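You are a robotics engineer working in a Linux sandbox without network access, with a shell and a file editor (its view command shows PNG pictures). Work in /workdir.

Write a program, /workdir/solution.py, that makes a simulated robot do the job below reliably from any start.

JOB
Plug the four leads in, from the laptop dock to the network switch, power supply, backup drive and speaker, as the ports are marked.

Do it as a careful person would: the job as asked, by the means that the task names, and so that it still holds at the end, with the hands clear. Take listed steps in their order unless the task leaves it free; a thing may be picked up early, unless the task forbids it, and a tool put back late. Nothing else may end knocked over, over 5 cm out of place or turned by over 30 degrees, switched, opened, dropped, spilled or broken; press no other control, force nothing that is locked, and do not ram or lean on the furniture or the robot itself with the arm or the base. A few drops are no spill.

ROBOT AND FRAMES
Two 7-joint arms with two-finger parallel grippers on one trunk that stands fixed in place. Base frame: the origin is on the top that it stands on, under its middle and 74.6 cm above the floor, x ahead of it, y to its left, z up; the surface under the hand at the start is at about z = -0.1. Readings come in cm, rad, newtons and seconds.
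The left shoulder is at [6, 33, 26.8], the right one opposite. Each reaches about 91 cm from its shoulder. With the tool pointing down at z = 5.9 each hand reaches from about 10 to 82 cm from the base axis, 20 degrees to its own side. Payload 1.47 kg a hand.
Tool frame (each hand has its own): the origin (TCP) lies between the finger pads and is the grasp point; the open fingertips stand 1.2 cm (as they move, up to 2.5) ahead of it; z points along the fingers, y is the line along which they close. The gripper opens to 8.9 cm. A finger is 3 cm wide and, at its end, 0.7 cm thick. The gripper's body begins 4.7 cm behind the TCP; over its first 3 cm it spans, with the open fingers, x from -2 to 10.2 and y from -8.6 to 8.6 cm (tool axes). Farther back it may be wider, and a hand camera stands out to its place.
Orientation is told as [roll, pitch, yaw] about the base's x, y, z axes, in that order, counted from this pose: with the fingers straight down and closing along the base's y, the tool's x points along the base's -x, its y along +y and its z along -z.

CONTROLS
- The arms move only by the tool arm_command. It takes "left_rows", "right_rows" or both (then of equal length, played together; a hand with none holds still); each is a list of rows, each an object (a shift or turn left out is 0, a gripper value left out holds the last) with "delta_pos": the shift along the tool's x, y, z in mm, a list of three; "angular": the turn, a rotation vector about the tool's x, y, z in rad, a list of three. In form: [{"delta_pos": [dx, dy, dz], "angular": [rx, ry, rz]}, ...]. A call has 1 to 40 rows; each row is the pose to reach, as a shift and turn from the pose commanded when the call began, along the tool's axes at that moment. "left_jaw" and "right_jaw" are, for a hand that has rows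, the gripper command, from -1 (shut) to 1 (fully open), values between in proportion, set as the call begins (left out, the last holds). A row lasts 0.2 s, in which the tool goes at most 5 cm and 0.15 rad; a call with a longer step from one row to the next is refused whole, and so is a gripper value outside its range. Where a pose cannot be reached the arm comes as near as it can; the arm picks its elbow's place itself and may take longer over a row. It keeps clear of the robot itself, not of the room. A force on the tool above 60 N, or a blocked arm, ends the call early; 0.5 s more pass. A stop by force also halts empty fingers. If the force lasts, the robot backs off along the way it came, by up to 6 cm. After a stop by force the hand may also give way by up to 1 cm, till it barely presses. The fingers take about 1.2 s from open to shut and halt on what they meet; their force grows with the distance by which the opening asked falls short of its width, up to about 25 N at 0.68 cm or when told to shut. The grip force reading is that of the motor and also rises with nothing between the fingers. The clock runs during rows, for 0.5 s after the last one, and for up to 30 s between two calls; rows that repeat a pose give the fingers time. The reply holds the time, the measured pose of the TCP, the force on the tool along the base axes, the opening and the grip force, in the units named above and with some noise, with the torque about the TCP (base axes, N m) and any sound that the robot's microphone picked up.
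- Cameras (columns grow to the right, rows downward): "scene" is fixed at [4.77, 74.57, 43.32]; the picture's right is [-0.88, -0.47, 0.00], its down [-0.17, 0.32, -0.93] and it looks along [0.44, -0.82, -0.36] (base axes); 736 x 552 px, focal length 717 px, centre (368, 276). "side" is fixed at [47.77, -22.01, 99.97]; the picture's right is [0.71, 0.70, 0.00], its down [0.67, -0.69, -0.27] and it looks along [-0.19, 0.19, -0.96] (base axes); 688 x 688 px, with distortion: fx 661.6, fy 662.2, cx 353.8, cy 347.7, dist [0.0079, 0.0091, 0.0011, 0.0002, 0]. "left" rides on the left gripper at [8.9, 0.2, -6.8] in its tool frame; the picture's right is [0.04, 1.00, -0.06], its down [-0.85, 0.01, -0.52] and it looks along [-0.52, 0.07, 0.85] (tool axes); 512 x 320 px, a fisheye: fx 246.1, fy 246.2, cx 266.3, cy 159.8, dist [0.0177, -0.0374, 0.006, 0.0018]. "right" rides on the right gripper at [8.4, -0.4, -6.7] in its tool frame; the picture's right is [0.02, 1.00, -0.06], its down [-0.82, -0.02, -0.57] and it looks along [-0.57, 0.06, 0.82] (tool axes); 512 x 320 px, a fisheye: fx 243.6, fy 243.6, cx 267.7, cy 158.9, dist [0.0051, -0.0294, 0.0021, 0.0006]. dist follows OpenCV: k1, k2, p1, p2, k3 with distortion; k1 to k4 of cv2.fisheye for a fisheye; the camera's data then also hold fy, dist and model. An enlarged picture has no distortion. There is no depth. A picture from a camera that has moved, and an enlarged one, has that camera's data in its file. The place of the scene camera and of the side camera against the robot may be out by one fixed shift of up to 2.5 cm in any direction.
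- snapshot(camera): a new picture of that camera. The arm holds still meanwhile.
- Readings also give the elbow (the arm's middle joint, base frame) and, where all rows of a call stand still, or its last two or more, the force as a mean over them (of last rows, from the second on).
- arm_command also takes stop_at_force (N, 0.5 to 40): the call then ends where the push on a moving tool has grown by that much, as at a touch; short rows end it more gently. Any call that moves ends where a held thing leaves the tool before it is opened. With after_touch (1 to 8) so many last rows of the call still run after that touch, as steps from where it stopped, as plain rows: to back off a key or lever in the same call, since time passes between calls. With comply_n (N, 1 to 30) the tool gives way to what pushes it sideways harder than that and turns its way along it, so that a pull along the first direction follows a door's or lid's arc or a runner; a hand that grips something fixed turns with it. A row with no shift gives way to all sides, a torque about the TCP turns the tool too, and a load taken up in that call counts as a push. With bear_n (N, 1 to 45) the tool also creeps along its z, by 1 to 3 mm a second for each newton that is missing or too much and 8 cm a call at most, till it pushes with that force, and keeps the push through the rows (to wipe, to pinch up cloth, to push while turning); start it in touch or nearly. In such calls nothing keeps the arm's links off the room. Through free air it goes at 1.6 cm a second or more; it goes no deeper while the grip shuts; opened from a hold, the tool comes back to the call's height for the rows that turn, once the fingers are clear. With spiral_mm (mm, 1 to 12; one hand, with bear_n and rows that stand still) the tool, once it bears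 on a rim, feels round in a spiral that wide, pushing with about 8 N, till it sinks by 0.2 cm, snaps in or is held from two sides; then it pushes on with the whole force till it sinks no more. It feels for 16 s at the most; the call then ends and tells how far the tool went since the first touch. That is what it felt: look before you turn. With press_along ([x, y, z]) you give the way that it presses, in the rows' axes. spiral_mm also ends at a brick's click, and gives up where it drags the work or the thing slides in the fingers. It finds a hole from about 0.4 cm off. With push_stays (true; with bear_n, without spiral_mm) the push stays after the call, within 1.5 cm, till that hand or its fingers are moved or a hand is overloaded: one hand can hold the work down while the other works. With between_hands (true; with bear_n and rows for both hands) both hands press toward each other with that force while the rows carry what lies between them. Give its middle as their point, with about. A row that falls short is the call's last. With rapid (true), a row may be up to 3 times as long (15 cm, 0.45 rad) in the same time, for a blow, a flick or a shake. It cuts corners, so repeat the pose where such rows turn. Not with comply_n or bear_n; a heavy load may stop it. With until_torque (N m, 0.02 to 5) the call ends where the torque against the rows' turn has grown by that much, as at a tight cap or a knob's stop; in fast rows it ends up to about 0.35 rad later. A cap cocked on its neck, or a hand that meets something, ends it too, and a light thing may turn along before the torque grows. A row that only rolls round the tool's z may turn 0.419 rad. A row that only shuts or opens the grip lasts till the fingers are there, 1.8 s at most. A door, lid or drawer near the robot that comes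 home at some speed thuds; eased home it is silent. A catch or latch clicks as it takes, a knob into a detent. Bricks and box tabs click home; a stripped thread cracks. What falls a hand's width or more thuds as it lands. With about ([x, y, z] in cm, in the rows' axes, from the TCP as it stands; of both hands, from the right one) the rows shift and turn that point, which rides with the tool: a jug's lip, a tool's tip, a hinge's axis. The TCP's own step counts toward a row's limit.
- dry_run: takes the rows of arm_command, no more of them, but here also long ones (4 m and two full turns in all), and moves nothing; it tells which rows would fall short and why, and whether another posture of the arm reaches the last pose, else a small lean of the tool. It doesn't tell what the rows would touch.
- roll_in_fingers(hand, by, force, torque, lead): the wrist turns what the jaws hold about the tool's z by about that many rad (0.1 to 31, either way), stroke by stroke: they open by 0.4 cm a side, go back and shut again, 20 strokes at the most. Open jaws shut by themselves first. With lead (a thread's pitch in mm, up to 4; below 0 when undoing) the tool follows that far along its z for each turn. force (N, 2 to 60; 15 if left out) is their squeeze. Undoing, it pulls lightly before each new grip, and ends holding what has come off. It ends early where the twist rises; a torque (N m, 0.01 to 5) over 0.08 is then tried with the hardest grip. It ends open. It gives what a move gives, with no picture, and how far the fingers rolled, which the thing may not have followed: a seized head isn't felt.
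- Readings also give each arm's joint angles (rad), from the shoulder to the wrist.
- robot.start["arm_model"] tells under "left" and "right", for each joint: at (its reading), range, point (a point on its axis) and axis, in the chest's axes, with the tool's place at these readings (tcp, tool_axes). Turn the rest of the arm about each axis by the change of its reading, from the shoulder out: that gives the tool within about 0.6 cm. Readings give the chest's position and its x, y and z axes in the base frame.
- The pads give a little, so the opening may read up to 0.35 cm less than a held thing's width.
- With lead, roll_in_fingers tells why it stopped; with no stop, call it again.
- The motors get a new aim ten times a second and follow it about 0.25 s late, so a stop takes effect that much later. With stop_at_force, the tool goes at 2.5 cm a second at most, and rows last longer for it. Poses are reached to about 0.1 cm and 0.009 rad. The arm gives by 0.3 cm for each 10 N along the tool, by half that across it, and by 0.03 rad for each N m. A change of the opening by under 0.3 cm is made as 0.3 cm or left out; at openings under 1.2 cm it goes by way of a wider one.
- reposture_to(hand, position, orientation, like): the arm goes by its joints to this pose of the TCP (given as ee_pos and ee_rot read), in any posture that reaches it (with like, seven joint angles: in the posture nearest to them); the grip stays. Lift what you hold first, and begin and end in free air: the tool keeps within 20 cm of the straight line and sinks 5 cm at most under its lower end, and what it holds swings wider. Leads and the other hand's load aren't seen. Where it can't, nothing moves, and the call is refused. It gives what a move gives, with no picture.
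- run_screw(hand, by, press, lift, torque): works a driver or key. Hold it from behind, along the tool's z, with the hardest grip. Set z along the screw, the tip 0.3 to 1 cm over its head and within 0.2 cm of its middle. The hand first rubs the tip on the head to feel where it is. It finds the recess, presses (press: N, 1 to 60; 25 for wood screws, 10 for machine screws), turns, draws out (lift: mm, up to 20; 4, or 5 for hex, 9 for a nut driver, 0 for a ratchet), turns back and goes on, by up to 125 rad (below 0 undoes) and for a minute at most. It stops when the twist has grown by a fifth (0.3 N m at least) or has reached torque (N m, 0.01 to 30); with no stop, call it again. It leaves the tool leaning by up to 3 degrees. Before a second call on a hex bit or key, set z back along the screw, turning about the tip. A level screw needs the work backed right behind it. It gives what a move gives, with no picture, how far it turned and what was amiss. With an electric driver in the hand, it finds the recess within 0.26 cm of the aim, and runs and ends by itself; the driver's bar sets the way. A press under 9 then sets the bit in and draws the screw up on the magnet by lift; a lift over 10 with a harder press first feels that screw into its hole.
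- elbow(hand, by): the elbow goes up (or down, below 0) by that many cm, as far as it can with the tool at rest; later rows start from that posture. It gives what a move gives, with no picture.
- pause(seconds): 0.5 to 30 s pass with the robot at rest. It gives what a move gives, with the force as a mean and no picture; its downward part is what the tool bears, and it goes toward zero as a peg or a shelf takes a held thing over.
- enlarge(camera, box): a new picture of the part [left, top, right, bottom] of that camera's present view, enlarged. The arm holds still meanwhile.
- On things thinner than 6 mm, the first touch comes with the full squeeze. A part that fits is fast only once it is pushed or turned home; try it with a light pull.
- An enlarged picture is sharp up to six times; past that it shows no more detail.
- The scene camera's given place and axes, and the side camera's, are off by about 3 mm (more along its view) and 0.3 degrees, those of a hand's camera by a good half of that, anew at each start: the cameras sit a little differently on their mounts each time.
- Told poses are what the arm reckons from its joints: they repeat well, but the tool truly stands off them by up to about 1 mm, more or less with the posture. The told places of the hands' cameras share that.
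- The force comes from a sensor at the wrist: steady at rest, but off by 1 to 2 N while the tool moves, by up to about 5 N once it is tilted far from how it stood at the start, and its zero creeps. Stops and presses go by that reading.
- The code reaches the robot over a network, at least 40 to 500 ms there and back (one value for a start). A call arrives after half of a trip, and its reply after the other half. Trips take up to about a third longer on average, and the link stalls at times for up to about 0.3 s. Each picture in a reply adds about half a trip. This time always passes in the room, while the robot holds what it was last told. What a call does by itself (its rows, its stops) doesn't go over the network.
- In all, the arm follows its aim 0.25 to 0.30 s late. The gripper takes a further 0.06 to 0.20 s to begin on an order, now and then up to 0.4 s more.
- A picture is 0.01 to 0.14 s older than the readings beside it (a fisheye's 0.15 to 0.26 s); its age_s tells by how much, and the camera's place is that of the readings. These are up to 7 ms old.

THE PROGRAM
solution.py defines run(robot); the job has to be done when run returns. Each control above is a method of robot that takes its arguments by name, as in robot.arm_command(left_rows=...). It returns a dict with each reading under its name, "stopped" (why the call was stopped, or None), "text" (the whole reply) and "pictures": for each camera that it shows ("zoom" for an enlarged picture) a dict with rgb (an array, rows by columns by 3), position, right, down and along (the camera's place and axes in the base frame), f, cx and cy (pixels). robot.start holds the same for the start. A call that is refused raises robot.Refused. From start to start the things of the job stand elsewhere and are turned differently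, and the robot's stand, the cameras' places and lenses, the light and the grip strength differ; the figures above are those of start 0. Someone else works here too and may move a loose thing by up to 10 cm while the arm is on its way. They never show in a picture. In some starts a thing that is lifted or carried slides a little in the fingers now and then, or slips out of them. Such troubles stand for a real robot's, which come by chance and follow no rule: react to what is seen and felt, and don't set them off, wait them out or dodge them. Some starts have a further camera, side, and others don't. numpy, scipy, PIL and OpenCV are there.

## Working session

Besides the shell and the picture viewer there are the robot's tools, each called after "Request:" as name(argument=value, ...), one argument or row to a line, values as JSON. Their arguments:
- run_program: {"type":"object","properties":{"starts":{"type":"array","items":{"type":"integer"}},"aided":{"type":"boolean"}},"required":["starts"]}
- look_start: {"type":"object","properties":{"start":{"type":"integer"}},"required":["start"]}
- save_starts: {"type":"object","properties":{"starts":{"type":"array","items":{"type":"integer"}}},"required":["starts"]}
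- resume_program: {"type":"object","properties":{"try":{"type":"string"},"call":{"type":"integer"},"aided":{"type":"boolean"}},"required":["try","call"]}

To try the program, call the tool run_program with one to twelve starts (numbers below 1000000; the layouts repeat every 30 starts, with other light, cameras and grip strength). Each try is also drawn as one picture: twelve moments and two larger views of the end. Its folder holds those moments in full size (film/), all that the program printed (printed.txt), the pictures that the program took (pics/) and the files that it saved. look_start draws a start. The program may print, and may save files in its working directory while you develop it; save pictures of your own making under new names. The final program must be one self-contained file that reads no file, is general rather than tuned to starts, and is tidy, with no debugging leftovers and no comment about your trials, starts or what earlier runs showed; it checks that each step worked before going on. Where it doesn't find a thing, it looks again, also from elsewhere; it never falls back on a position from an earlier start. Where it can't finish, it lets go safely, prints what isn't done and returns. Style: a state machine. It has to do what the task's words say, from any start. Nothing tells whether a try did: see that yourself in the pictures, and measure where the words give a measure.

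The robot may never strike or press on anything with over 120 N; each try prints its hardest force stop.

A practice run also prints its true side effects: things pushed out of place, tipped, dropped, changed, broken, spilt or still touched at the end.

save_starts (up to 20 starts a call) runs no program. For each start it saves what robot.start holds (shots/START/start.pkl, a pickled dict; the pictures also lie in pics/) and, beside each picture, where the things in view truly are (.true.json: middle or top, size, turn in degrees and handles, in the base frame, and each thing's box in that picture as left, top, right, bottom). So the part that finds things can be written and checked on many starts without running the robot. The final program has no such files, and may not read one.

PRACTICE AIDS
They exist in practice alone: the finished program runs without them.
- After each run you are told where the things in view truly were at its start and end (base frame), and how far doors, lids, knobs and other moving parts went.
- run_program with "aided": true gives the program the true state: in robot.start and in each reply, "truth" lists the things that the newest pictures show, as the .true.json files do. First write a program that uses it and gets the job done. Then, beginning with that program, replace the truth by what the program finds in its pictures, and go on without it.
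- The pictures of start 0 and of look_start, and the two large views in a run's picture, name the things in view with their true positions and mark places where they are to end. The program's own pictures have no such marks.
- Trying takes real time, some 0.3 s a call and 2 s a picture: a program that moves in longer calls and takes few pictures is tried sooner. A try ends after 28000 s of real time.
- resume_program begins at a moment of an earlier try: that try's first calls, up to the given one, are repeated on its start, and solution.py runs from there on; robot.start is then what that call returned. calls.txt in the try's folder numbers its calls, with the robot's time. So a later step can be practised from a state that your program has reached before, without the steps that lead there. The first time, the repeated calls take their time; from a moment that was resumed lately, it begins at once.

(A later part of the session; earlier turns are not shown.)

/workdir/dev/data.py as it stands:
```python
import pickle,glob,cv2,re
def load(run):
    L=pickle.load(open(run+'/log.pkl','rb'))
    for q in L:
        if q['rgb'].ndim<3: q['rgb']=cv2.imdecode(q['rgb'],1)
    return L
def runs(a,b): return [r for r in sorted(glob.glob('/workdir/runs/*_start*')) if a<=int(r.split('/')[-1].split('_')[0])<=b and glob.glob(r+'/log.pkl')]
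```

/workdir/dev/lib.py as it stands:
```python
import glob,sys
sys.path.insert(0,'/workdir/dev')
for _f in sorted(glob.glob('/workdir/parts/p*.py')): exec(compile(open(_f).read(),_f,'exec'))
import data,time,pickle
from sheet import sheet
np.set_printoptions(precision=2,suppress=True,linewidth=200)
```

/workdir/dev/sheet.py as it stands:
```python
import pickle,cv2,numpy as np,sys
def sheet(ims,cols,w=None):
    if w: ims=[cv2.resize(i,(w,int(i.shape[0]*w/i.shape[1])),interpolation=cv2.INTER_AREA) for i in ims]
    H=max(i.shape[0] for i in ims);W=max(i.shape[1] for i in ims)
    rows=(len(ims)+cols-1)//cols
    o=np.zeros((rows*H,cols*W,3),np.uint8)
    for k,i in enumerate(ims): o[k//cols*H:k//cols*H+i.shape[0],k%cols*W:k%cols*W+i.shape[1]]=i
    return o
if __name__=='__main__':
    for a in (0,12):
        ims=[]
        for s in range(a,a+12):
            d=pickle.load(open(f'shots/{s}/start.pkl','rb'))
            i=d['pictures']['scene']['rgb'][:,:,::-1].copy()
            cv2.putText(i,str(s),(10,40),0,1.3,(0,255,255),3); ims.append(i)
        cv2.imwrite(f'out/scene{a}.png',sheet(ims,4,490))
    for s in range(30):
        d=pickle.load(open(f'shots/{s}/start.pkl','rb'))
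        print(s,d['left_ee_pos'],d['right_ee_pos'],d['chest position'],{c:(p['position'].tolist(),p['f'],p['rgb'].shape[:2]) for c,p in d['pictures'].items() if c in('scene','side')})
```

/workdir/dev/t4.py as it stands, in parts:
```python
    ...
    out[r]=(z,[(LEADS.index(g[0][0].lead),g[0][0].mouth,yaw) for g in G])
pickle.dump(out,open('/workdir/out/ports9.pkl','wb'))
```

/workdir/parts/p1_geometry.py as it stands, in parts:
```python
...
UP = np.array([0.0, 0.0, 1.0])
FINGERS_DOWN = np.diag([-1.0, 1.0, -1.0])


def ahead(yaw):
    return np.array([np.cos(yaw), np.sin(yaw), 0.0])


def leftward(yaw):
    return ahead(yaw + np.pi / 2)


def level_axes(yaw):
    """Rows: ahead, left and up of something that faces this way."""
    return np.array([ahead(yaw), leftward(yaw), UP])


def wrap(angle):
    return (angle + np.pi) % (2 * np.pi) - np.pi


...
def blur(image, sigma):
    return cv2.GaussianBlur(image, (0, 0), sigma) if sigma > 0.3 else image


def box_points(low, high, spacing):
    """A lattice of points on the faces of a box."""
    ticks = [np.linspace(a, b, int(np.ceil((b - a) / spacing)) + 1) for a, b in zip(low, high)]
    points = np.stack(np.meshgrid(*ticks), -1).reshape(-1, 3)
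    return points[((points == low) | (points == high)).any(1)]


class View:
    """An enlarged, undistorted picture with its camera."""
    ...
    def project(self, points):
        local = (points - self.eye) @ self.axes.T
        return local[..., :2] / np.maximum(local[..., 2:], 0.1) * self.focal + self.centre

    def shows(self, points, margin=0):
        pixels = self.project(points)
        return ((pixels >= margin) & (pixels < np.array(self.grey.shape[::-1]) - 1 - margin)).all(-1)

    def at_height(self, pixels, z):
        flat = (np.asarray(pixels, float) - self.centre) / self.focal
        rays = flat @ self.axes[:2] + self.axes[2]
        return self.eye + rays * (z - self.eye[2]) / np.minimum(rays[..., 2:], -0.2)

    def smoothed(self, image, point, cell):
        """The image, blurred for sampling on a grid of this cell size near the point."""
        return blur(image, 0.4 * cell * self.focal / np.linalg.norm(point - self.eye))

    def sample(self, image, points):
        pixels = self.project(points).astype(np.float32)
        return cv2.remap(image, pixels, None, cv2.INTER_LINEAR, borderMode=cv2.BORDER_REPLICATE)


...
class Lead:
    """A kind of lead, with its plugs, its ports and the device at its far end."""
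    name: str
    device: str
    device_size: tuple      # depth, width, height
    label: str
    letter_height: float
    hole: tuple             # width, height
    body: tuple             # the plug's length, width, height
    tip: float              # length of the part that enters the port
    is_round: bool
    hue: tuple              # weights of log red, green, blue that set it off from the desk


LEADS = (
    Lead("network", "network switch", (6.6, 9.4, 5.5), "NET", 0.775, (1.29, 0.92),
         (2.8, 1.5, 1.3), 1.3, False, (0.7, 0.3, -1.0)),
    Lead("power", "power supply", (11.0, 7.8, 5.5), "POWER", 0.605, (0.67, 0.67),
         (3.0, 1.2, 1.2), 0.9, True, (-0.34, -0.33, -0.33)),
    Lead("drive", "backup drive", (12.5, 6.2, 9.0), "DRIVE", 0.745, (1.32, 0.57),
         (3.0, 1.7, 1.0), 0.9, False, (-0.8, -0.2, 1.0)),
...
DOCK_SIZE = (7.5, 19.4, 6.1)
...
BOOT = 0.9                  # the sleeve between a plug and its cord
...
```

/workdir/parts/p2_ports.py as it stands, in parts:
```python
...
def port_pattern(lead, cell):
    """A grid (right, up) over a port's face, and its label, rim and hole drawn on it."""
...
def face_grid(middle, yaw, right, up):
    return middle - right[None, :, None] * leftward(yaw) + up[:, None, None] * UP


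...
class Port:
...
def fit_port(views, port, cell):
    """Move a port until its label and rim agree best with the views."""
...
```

```bash
cd /workdir/dev; cat > t5.py <<'E'
from lib import *
P=pickle.load(open('/workdir/out/ports0.pkl','rb'))
for (nm,X,yaw,a),li in zip(P,(0,1,1,0,3,2,2,3)):
    lead=LEADS[li]; v=View(a); cell=.02
    right,up,layers=port_pattern(lead,cell); im=v.smoothed(np.sqrt(v.grey),X,cell)
    det=lambda i:(blur(i,.8)-blur(i,11))
    B=[det(l) for l in layers]
    def res(p,rows,ls,c):
        g=face_grid(X,yaw,right*p[2]+p[0],(up-c)*p[3]+c+p[1]); d=det(v.sample(im,g))[rows].ravel(); d/=np.linalg.norm(d); A=np.array([B[k][rows].ravel() for k in ls]).T
        return 1-np.linalg.norm(A@np.linalg.lstsq(A,d)[0])
    o=dict(initial_simplex=np.array([0,.1,1,1])+np.r_[np.zeros((1,4)),np.eye(4)*.02],xatol=1e-4)
    r1=minimize(res,[0,.1,1,1],(up<.8,[1,2],0),method='Nelder-Mead',options=o); r2=minimize(res,[0,.1,1,1],(up>.8,[0],LABEL_RISE),method='Nelder-Mead',options=o)
    f=fit_port([v],Port(lead,X+UP*.1,yaw,0),.03); T=X-leftward(yaw)*r1.x[0]+UP*r1.x[1]
    with np.printoptions(precision=3): print(nm,r1.x[2:],round(1-r1.fun,2),'label',r2.x[:2]-r1.x[:2],r2.x[2:],round(1-r2.fun,2),'mono err',level_axes(yaw)@(f.mouth-T),round(f.yaw-yaw,3))
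ims=[]
for r in data.runs(9,9):
    L=data.load(r); V=[View(q) for q in L if q['tag']=='A']
    x,y=np.meshgrid(np.arange(68,12,-.1),np.arange(58,-45,-.1),indexing='ij'); G=np.stack([x,y,0*x+.2],-1)
    o=np.zeros(G.shape,np.float32)
    for v in sorted(V,key=lambda v:v.focal):
        m=v.shows(G)&((y>-3) if v.eye[1]>0 else (y<3)); o[m]=v.sample(v.rgb,G)[m]
    ims.append(o[:,:,::-1].astype(np.uint8))
print([v.focal for v in V])
cv2.imwrite('/workdir/out/show.png',sheet(ims,2,900))
E
python t5.py
```

```text
sw [1.009 0.991] 0.97 label [-0.01  -0.005] [1.001 1.   ] 0.99 mono err [ 0.007  0.01  -0.006] 0.0
su [0.992 0.973] 0.99 label [-0.008  0.006] [0.988 1.009] 0.97 mono err [ 0.133  0.021 -0.043] -0.0
dP [0.98  0.965] 0.98 label [-0.024  0.012] [0.991 1.008] 0.97 mono err [ 0.09   0.031 -0.022] 0.001
dN [1.014 0.992] 0.98 label [-0.01   0.009] [1.009 1.005] 0.99 mono err [-0.086 -0.     0.04 ] 0.003
dS [0.98  0.938] 0.98 label [-0.002  0.011] [1.    1.041] 0.98 mono err [-0.071 -0.005  0.037] -0.006
dD [1.007 0.994] 0.99 label [-0.015  0.011] [1.006 1.007] 0.98 mono err [-0.106  0.002  0.049] -0.004
dr [0.997 0.976] 0.99 label [-0.017 -0.005] [1.003 0.998] 0.97 mono err [-0.012  0.014  0.   ] 0.003
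sp [0.974 0.94 ] 0.97 label [-0.004 -0.003] [0.999 1.047] 0.98 mono err [-0.016  0.002  0.003] 0.002
[318.9, 515.7, 345.6, 373.7, 208.1, 474.6, 206.0, 340.6]
```

View /workdir/out/show.png

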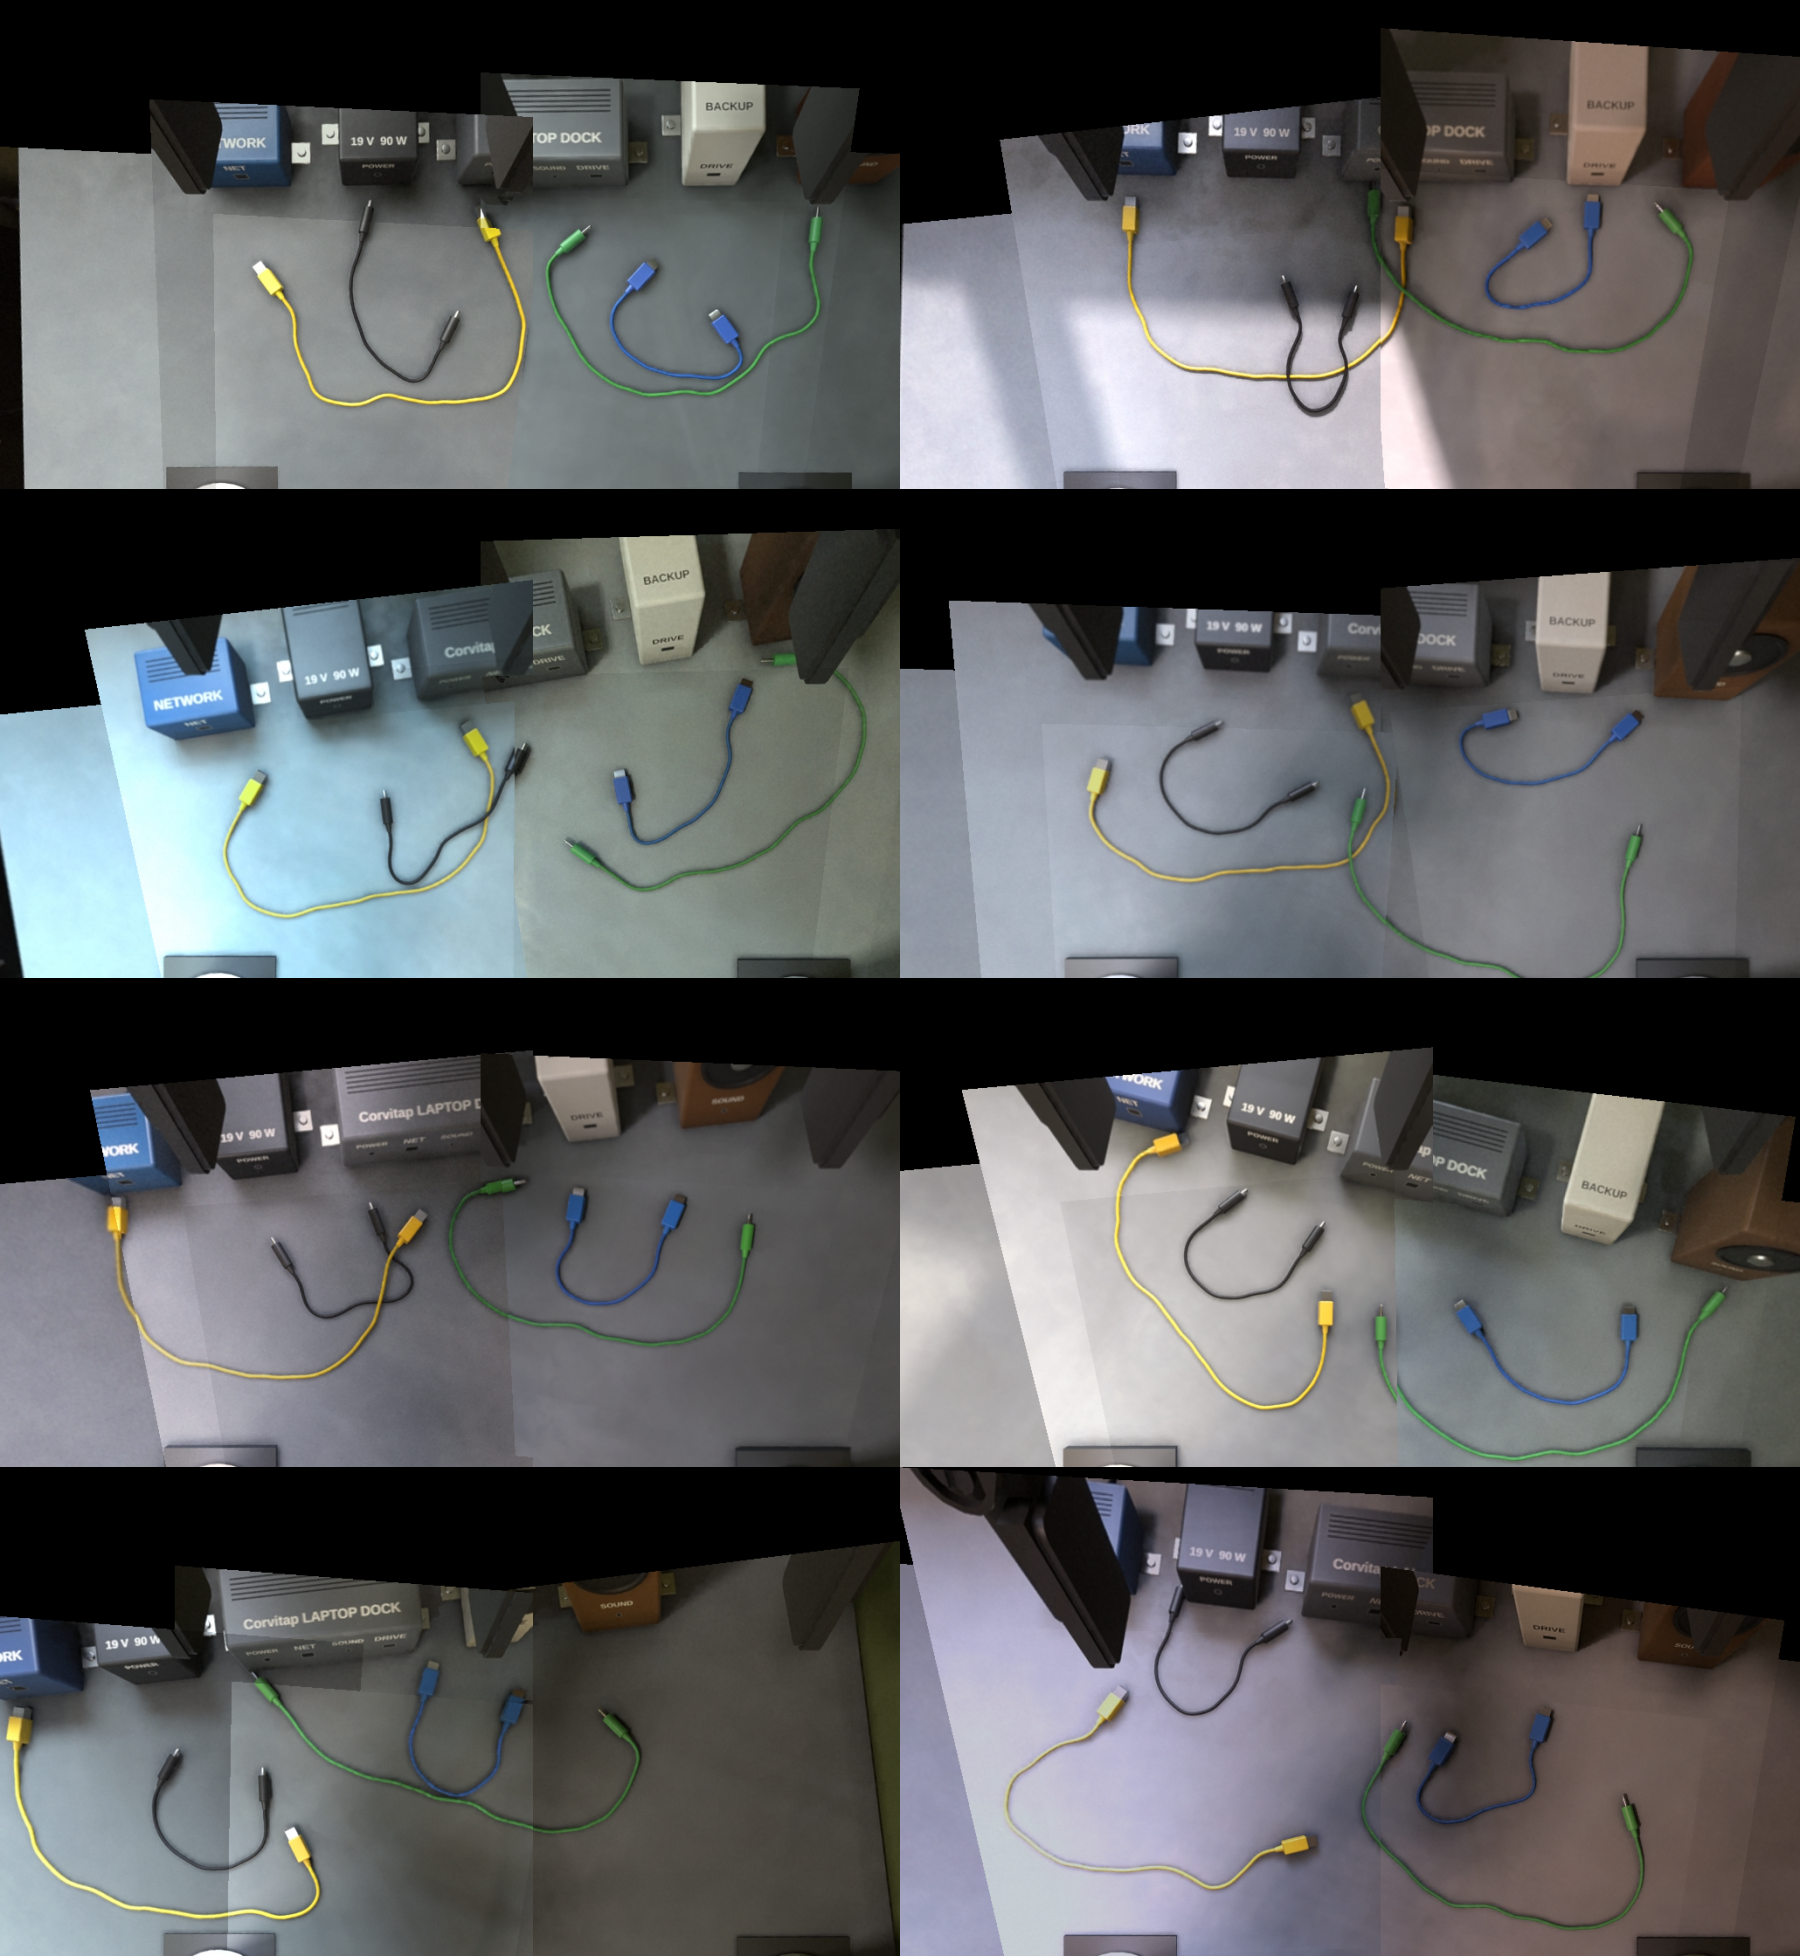

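```bash
cd /workdir; sed -i 's/"POWER", 0.605/"POWER", 0.599/; s/"DRIVE", 0.745/"DRIVE", 0.748/; s/"NET", 0.775/"NET", 0.778/' parts/p1_geometry.py
cat >> parts/p1_geometry.py <<'E'


@dataclass
class Block:
    """An upright box, given by the middle of its lower front edge."""
    foot: np.ndarray
    yaw: float
    size: tuple

    def corners(self, margin=0.0):
        depth, width, height = self.size
        low, high = np.array([0, -width / 2, 0]), np.array([depth, width / 2, height])
        return self.foot + box_points(low - margin, high + margin, 1e3) @ level_axes(self.yaw)

    def distance(self, points):
        """From its faces; below zero inside."""
        half = np.array(self.size) / 2
        beyond = abs((points - self.foot) @ level_axes(self.yaw).T - half * [1, 0, 1]) - half
        return np.linalg.norm(np.maximum(beyond, 0), axis=-1) + np.minimum(beyond.max(-1), 0)


FULL_OPENING = 8.9
FINGER_HALF = 1.55          # half a finger's width
FINGER_THICK = 0.75
FINGER_END = 2.5            # ahead of the TCP, when nearly shut


def hand_boxes(opening):
    """The gripper as boxes (low, high) in its tool frame."""
    inner = opening / 2
    back = 1.3 * (opening / FULL_OPENING) ** 2
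    one_side = [
        ((-FINGER_HALF, inner, -1.6 - back), (FINGER_HALF, inner + FINGER_THICK, FINGER_END - back)),
        ((-0.9, inner, -1.6 - back), (0.9, inner + 1.25, 1.9 - back)),
        ((-1.4, inner, -2.6 - back), (1.4, inner + 1.8, -1.2 - back)),
        ((-1.4, 0.5, -4.7), (1.4, inner + 3.2, -2.6 - back)),
        ((-0.8, 4.0, -7.7), (0.8, min(inner + 5.4, 8.6), -4.0)),
    ]
    other_side = [((a[0], -b[1], a[2]), (b[0], -a[1], b[2])) for a, b in one_side]
    return one_side + other_side + [
        ((-2.5, -5.1, -7.7), (2.5, 5.1, -4.7)),         # body
        ((-3.2, -5.1, -12.0), (3.2, 5.1, -7.7)),
        ((-4.2, -5.3, -24.0), (4.2, 5.3, -12.0)),
        ((-5.45, -2.6, -12.2), (-3.0, 2.6, -7.7)),      # housing on its front
        ((7.6, -2.2, -10.2), (11.6, 2.2, -5.9)),        # camera
    ]
E
cat > parts/p3_plugs.py <<'E'
# ------------------------------------------------------------ finding plugs

@dataclass
class Plug:
    lead: Lead
    middle: np.ndarray      # of its body
    yaw: float              # the way its tip points
    match: float

    def along(self, distance):
        return self.middle + ahead(self.yaw) * distance

    @property
    def front(self):
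        return self.along(self.lead.body[0] / 2)

    @property
    def tail(self):
        return self.along(-self.lead.body[0] / 2 - BOOT)


def ring(x, radius):
    angles = np.linspace(0, 2 * np.pi, 16, endpoint=False)
    return np.stack([np.full(16, x), radius * np.cos(angles), radius * np.sin(angles)], 1)


def edge_points(outline, spacing):
    """Points round a convex outline that runs anticlockwise, with their outward normals."""
    sides = np.roll(outline, -1, 0) - outline
    lengths = np.linalg.norm(sides, axis=1) + 1e-9
    ends = np.cumsum(lengths)
    walked = np.arange(spacing / 2, ends[-1], spacing)
    side = np.searchsorted(ends, walked)
    heading = sides[side] / lengths[side, None]
    return outline[side] + heading * (walked - ends[side] + lengths[side])[:, None], heading[:, ::-1] * [1, -1]


def plug_outline(lead, yaw, sight):
    """Edges of a plug's body and of its boot, as cast along the line of sight onto its level."""
    half = np.array(lead.body) / 2
    if lead.is_round:
        body = np.vstack([ring(-half[0], half[1]), ring(half[0], half[1])])
    else:
        body = box_points(-half + [0, 0, 0.08], half - [0, 0, 0.08], 1e3)
    boot = np.vstack([ring(-half[0], 0.36), ring(-half[0] - BOOT, 0.25)])
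    hulls = []
    for solid in (body, boot):
        solid = solid @ level_axes(yaw)
        hulls.append(cv2.convexHull(np.float32(solid[:, :2] - solid[:, 2:] * sight[:2] / sight[2]))[:, 0])
    edges = []
    for hull, other in zip(hulls, hulls[::-1]):
        points, normals = edge_points(hull, 0.12)
        free = np.array([cv2.pointPolygonTest(other, tuple(map(float, p)), True) < -0.08 for p in points])
        if hull is hulls[1]:
            free &= abs(normals @ ahead(yaw)[:2]) < 0.6
        edges.append((points[free], normals[free]))
    return edges


class DeskMap:
    """A view laid flat just over the desk, with what has each lead's colour."""

    def __init__(self, view, desk, hiding, cell):
        self.view, self.desk, self.cell = view, desk, cell
        self.level = desk + 0.55
        rows, cols = view.grey.shape
        corners = view.at_height([[0, 0], [cols, 0], [0, rows], [cols, rows]], self.level)[:, :2]
        self.origin = np.maximum(corners.min(0), view.eye[:2] - 45)
        end = np.minimum(corners.max(0), view.eye[:2] + 45)
        x, y = np.meshgrid(*(np.arange(a, b, cell) for a, b in zip(self.origin, end)), indexing="ij")
        grid = np.stack([x, y, np.full_like(x, self.level)], -1)

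        hidden = np.zeros(view.grey.shape, np.uint8)
        for solid in hiding:
            pixels = np.int32(np.clip(view.project(solid), -3e4, 3e4))
            cv2.fillConvexPoly(hidden, cv2.convexHull(pixels), 255)
        self.seen = view.shows(grid) & (view.sample(hidden, grid) == 0)

        logs = np.log(view.sample(blur(view.rgb, 0.7), grid) + 12)
        logs -= self.bare_desk(logs)
        self.tint = {lead: logs @ np.float32(lead.hue) for lead in LEADS}
        colourful = np.max([self.tint[lead] for lead in LEADS if not lead.is_black], 0)
        self.mask = {}
        for lead, tint in self.tint.items():
            if lead.is_black:
                tint -= np.maximum(colourful - 0.15, 0)
                shade = cv2.morphologyEx(np.where(self.seen, tint, 9), cv2.MORPH_OPEN, self.disc(1.0))
                found = (tint - shade > 0.25) & (tint > 0.25) & (colourful < 0.3)
            else:
                found = (tint >= colourful) & (tint > 0.28)
            self.mask[lead] = np.uint8(found & self.seen)

    def disc(self, radius):
        return cv2.getStructuringElement(cv2.MORPH_ELLIPSE, (2 * round(radius / self.cell) + 1,) * 2)

    def bare_desk(self, logs):
        """The desk's own shade, as it would be without the leads."""
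        every = round(0.4 / self.cell)
        unseen = ~self.seen[::every, ::every]
        nearest = ndimage.distance_transform_edt(unseen, return_distances=False, return_indices=True)
        coarse = ndimage.median_filter(logs[::every, ::every][tuple(nearest)], (15, 15, 1))
        return cv2.resize(blur(coarse, 1.0), logs.shape[1::-1])

    def read(self, layer, points):
        where = np.moveaxis((points[..., :2] - self.origin) / self.cell, -1, 0)
        return ndimage.map_coordinates(layer, where, output=np.float32, order=1)

    def agreement(self, lead, middles, yaw, reach):
        """From -1 to 1 for each middle: how well a plug and the start of its cord fit there."""
        def step(inside, outside):
            inside, outside = middles[:, None] + inside, middles[:, None] + outside
            rise = self.read(self.tint[lead], inside) - self.read(self.tint[lead], outside)
            return rise / np.hypot(rise, 0.22) * self.read(self.seen, inside)

        sight = np.append(middles.mean(0), self.level) - self.view.eye
        body, boot = (step(points - normals * reach, points + normals * reach).sum(1) / max(len(points), 1)
                      for points, normals in plug_outline(lead, yaw, sight))
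        tail = -ahead(yaw)[:2] * (lead.body[0] / 2 + BOOT)
        cord = []
        for bend in yaw + np.array([-0.3, -0.15, 0, 0.15, 0.3]):
            line = tail - np.outer([0.4, 0.8, 1.2], ahead(bend)[:2])
            aside = leftward(bend)[:2] * 0.45
            cord.append(np.minimum(step(line, line + aside), step(line, line - aside)).mean(1))
        return 0.65 * body + 0.2 * boot + 0.15 * np.max(cord, 0)

    def fit_plug(self, lead, near):
        shifts = np.stack(np.meshgrid(*[np.arange(-1.0, 1.01, 0.2)] * 2), -1).reshape(-1, 2)
        yaws = np.arange(-np.pi, np.pi, np.pi / 16)
        scores = np.array([self.agreement(lead, near + shifts, yaw, 0.2) for yaw in yaws])
        turned, shifted = np.unravel_index(scores.argmax(), scores.shape)
        pose = np.append(near + shifts[shifted], yaws[turned])
        if scores.max() < 0.35:
            return Plug(lead, np.append(pose[:2], self.level), pose[2], 0.0)
        best = minimize(lambda p: -self.agreement(lead, p[None, :2], p[2], 0.04 + self.cell)[0], pose,
                        method="Nelder-Mead", options={"xatol": 0.004, "fatol": 0.002, "maxfev": 120,
                                                       "initial_simplex": pose + np.eye(4, 3) * 0.1})
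        return Plug(lead, np.append(best.x[:2], self.desk + lead.body[2] / 2), wrap(best.x[2]), -best.fun)

    def plugs(self, lead):
        """The plugs of this lead that lie in view, the surest first."""
        solid = cv2.morphologyEx(self.mask[lead], cv2.MORPH_CLOSE, self.disc(0.3))
        bulk = blur(np.float32(solid), 0.55 / self.cell)
        found = []
        for _ in range(7):
            _, most, _, (col, row) = cv2.minMaxLoc(bulk)
            if most < 0.5:
                break
            cv2.circle(bulk, (col, row), round(1.4 / self.cell), 0, -1)
            found.append(self.fit_plug(lead, self.origin + np.array([row, col]) * self.cell))
        return distinct([plug for plug in found if plug.match > MINM])


def distinct(plugs):
    kept = []
    for plug in sorted(plugs, key=lambda p: -p.match):
        if all(np.linalg.norm(plug.middle - other.middle) > 1.1 for other in kept):
            kept.append(plug)
    return kept
MINM=0.3
E
python - <<'E'
s=open('/workdir/parts/p1_geometry.py').read()
s=s.replace('''from the desk

''','''from the desk

    @property
    def is_black(self):
        return max(self.hue) < 0

''',1)
open('/workdir/parts/p1_geometry.py','w').write(s)
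E
cd dev; cat > t6.py <<'E'
from lib import *
PP=pickle.load(open('/workdir/out/ports9.pkl','rb'))
ims=[];T={};F={};E={'A':[],'P':[]};tt=time.time();ov=[]
for r in data.runs(9,9):
    L=data.load(r); z,ports=PP[r]; yaw=ports[0][2]; O=ports[0][1]*[1,1,0]+UP*z; l=leftward(yaw)
    B=[Block(O-l*s,yaw,sz) for s,sz in((0,LEADS[0].device_size),(14.45,LEADS[1].device_size),(33.5,DOCK_SIZE),(52.55,LEADS[2].device_size),(67,LEADS[3].device_size))]
    for k,q in enumerate(L):
        v=View(q) if q['tag']!='As' else None
        if r.endswith('37') and k in(3,8,11,14):
            i=q['rgb'][:,:,::-1].copy()
            for b in B:
                for p in v.project(b.corners()): cv2.circle(i,tuple(np.int32(np.clip(p,-999,999))),2,(0,0,255),-1)
            ov.append(i)
        if q['tag'] not in('A','P') or q['f']<300: continue
        p,R=q['tool']
        m=DeskMap(v,z,[b.corners(.1) for b in B]+[p+box_points(np.array(a)-.15,np.array(b)+.15,1e3)@R.T for a,b in hand_boxes(q['open'])[:11]],.1 if q['tag']=='A' else .04)
        bad=False; i=q['rgb'][:,:,::-1].copy()
        for lead in LEADS:
            tr=[]
            for t in q['truth']:
                if t['name']==lead.name+' plug':
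                    a=np.radians(t['yaw']+90); c=np.array(t['centre'])+ahead(a)*(BOOT-lead.tip)/2; tr.append([c,a,m.read(m.seen,c+np.outer([-3,-1,0,1.4],ahead(a))).min()>.9,0])
            for pl in m.plugs(lead):
                for t in tr:
                    if np.linalg.norm(t[0]-pl.middle)<.7 and abs(wrap(t[1]-pl.yaw))<.3:
                        t[3]=pl.match
                        if t[2]: E[q['tag']].append([*(level_axes(t[1])@(pl.middle-t[0]))[:2],wrap(pl.yaw-t[1])])
                        break
                else:
                    F.setdefault((q['tag'],lead.name),[]).append(round(pl.match,2))
                    if pl.match>.45: bad=True; cv2.arrowedLine(i,tuple(np.int32(v.project(pl.tail))),tuple(np.int32(v.project(pl.front))),(0,0,255),1); cv2.putText(i,'%s%.2f'%(lead.name[0],pl.match),(5,500),0,1,(0,0,255),2)
            for t in tr:
                if t[2]:
                    T.setdefault((q['tag'],lead.name),[]).append(round(t[3],2))
                    if t[3]<.55: bad=True; cv2.circle(i,tuple(np.int32(v.project(t[0]))),40,(255,0,255),1); cv2.putText(i,'%s%.2f'%(lead.name[0],t[3]),(5,30),0,1,(255,0,255),2)
        if bad: ims.append(i)
for k in sorted(T): print(k,len(T[k]),np.array(sorted(T[k])[:8]),'false',np.array(sorted(F.get(k,[]))[::-1][:6]))
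for k in E: e=np.array(E[k]); print(k,e.mean(0),e.std(0),abs(e).max(0))
print(time.time()-tt,len(ims))
cv2.imwrite('/workdir/out/show.png',sheet(ov+ims[:11],5,390))
E
python t6.py
```

```text
('A', 'drive') 47 [0.7  0.81 0.84 0.85 0.86 0.87 0.87 0.87] false [0.46 0.43 0.32 0.31 0.31]
('A', 'network') 39 [0.   0.77 0.82 0.82 0.88 0.9  0.9  0.91] false [0.82 0.59 0.54 0.51 0.39 0.36]
('A', 'power') 40 [0.   0.   0.   0.73 0.73 0.81 0.81 0.83] false [0.82 0.8  0.8  0.79 0.79 0.79]
('A', 'sound') 44 [0.73 0.73 0.74 0.76 0.77 0.77 0.78 0.78] false []
('P', 'drive') 16 [0.88 0.88 0.9  0.9  0.91 0.92 0.92 0.92] false []
('P', 'network') 16 [0.73 0.73 0.81 0.86 0.87 0.89 0.93 0.93] false [0.46]
('P', 'power') 19 [0.   0.   0.59 0.67 0.71 0.71 0.71 0.72] false [0.83 0.81 0.8  0.73 0.72 0.72]
('P', 'sound') 17 [0.85 0.87 0.88 0.88 0.88 0.88 0.88 0.89] false [0.43]
A [-0.03  0.06 -0.  ] [0.17 0.16 0.03] [0.43 0.47 0.15]
P [ 0.04 -0.   -0.01] [0.17 0.16 0.03] [0.46 0.52 0.08]
124.48865222930908 74
```

View /workdir/out/show.png

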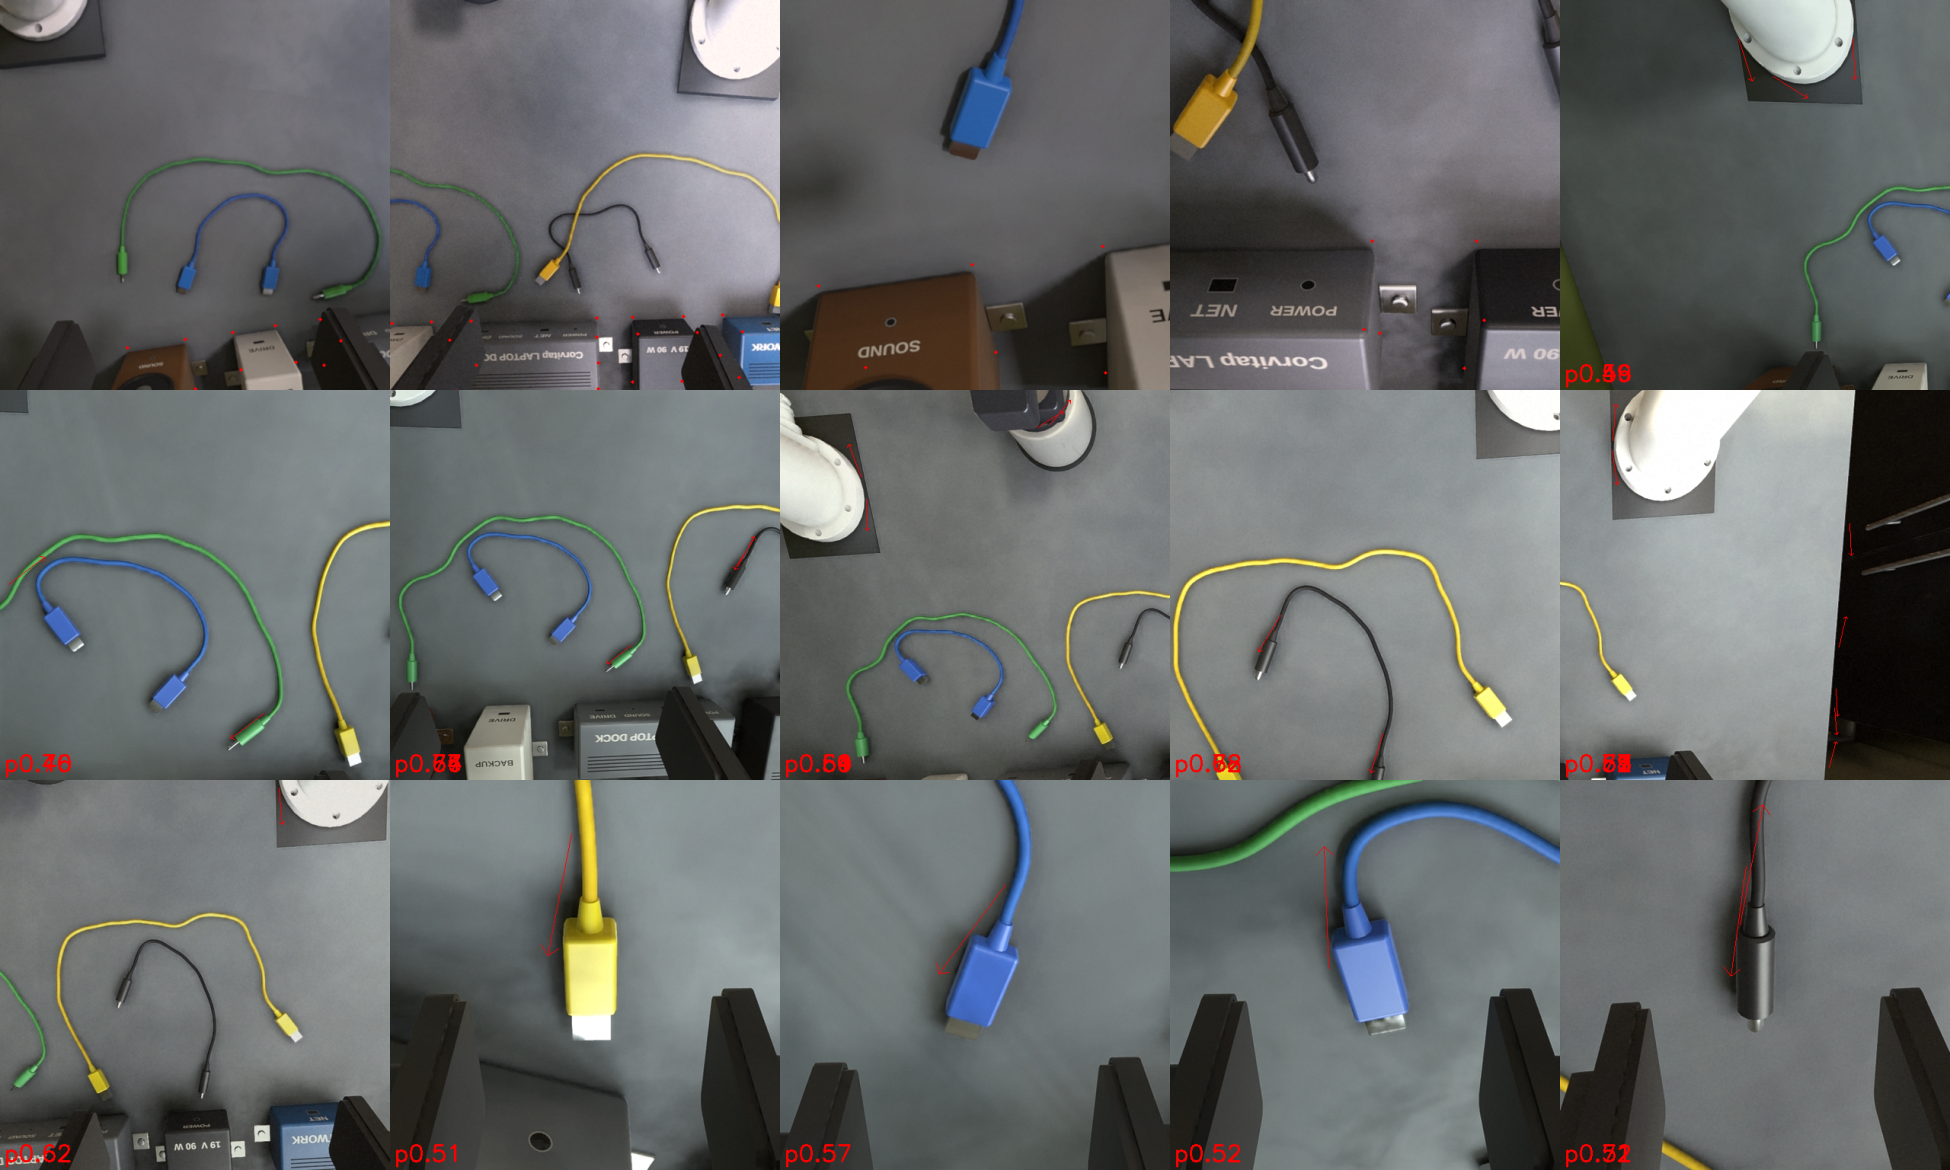

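```bash
cd /workdir; python - <<'E'
s=open('/workdir/parts/p3_plugs.py').read()
a=s.index('def plug_outline'); b=s.index('class DeskMap')
s=s[:a]+'''def plug_outline(lead, yaw, sight):
    """A plug's edge as cast along the line of sight onto its level.

    Gives points, their outward normals, and weights that average them into
    the body's two flanks, its front and the boot.
    """
    half = np.array(lead.body) / 2
    if lead.is_round:
        body = np.vstack([ring(-half[0], half[1]), ring(half[0], half[1])])
    else:
        body = CORNERS * (half - [0, 0, 0.08])
    boot = np.vstack([ring(-half[0], 0.36), ring(-half[0] - BOOT, 0.25)])
    cast = level_axes(yaw) @ np.vstack([np.eye(2), -sight[:2] / sight[2]])
    (body, body_normals), (boot, boot_normals) = (
        edge_points(cv2.convexHull(np.float32(solid @ cast))[:, 0], 0.15) for solid in (body, boot))
    points, normals = np.vstack([body, boot]), np.vstack([body_normals, boot_normals])
    on_body = np.arange(len(points)) < len(body)
    off_body = ((points[:, None] - body) * body_normals).sum(-1).max(1) > 0.08
    forward, left = level_axes(yaw)[:2, :2] @ normals.T
    parts = np.array([on_body & (left > 0.7), on_body & (left < -0.7),
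                      on_body & (forward > 0.7), off_body & (abs(left) > 0.8)])
    return points, normals, (parts / np.maximum(parts.sum(1, keepdims=True), 1)).T


'''+s[b:]
a=s.index('    def agreement'); b=s.index('    def fit_plug')
s=s[:a]+'''    def agreement(self, lead, middles, yaw, reach):
        """Up to 1 for each middle: how well a plug and the start of its cord fit there."""
        def tint(offsets):
            return self.read(self.tint[lead], middles[:, None] + offsets)

        def squash(rise):
            return rise / np.hypot(rise, 0.22)

        sight = np.append(middles.mean(0), self.level) - self.view.eye
        points, normals, parts = plug_outline(lead, yaw, sight)
        near, far = (tint(points - normals * r) - tint(points + normals * r) for r in (reach, 2.5 * reach))
        sharp = near - 0.5 * np.maximum(far - near, 0)      # a shadow's soft edge counts for little
        edges = (squash(sharp) * self.read(self.seen, middles[:, None] + points - normals * reach)) @ parts

        bends = yaw + np.array([-0.3, -0.15, 0, 0.15, 0.3])
        ways = np.repeat(np.stack([np.cos(bends), np.sin(bends)], 1), 3, axis=0)
        cord = -ahead(yaw)[:2] * (lead.body[0] / 2 + BOOT) - ways * np.tile([0.4, 0.8, 1.2], 5)[:, None]
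        aside = ways[:, ::-1] * [-0.45, 0.45]
        ridge = squash(tint(cord) - np.maximum(tint(cord + aside), tint(cord - aside)))
        return (edges @ [0.17, 0.17, 0.13, 0.15] + 0.23 * edges[:, :3].min(1)
                + 0.15 * ridge.reshape(-1, 5, 3).mean(2).max(1))

'''+s[b:]
s=s.replace("scores.max() < 0.35","scores.max() < 0.3")
open('/workdir/parts/p3_plugs.py','w').write(s)
s=open('/workdir/parts/p1_geometry.py').read()
s=s.replace('''FINGERS_DOWN = np.diag([-1.0, 1.0, -1.0])
''','''FINGERS_DOWN = np.diag([-1.0, 1.0, -1.0])
CORNERS = np.array([(x, y, z) for x in (-1, 1) for y in (-1, 1) for z in (-1, 1)], float)
''')
open('/workdir/parts/p1_geometry.py','w').write(s)
s=open('/workdir/dev/t6.py').read()
s=s.replace("    for k,q in enumerate(L):","    B+=[Block(np.array([-2,y,z]),0,(16.5,16.5,5)) for y in(33,-33)]+[Block(np.array([-10,0,z]),0,(18,16,8)),Block(O+l*40-ahead(yaw)*30,yaw,(60,40,0)),Block(O-l*110-ahead(yaw)*30,yaw,(60,40,0))]\n    for k,q in enumerate(L):").replace("r.endswith('37')","0").replace('ims[:11]','ims[:10]').replace("for b in B]+","for b in B if ((b.corners()-v.eye)@v.axes[2]).min()>1]+")
s=s.replace("cv2.imwrite","ims=ims[:10]+[q['rgb'][:,:,::-1] for r in data.runs(9,9)[:3] for q in data.load(r) if q['tag']=='F'][:5]\ncv2.imwrite").replace("ov+ims[:10]","ims")
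open('/workdir/dev/t6.py','w').write(s)
E
cd dev; python t6.py
```

```text
('A', 'drive') 47 [0.57 0.68 0.72 0.74 0.76 0.77 0.78 0.78] false [0.48 0.42 0.37]
('A', 'network') 39 [0.   0.58 0.65 0.68 0.77 0.79 0.79 0.79] false [0.76 0.64 0.54 0.54 0.44 0.43]
('A', 'power') 40 [0.   0.52 0.53 0.61 0.63 0.66 0.67 0.67] false [0.58 0.55 0.54 0.53 0.52 0.52]
('A', 'sound') 44 [0.51 0.59 0.61 0.61 0.61 0.62 0.65 0.65] false []
('P', 'drive') 16 [0.8  0.83 0.83 0.85 0.86 0.89 0.9  0.9 ] false []
('P', 'network') 16 [0.   0.   0.   0.45 0.6  0.67 0.75 0.86] false [0.45 0.39 0.38]
('P', 'power') 19 [0.   0.   0.   0.35 0.41 0.42 0.43 0.45] false [0.48 0.47 0.47 0.47 0.46 0.45]
('P', 'sound') 17 [0.81 0.82 0.84 0.84 0.85 0.85 0.85 0.85] false []
A [-0.03  0.07 -0.  ] [0.18 0.16 0.02] [0.62 0.51 0.06]
P [ 0.03  0.01 -0.  ] [0.19 0.14 0.03] [0.54 0.41 0.1 ]
117.20505547523499 39
```

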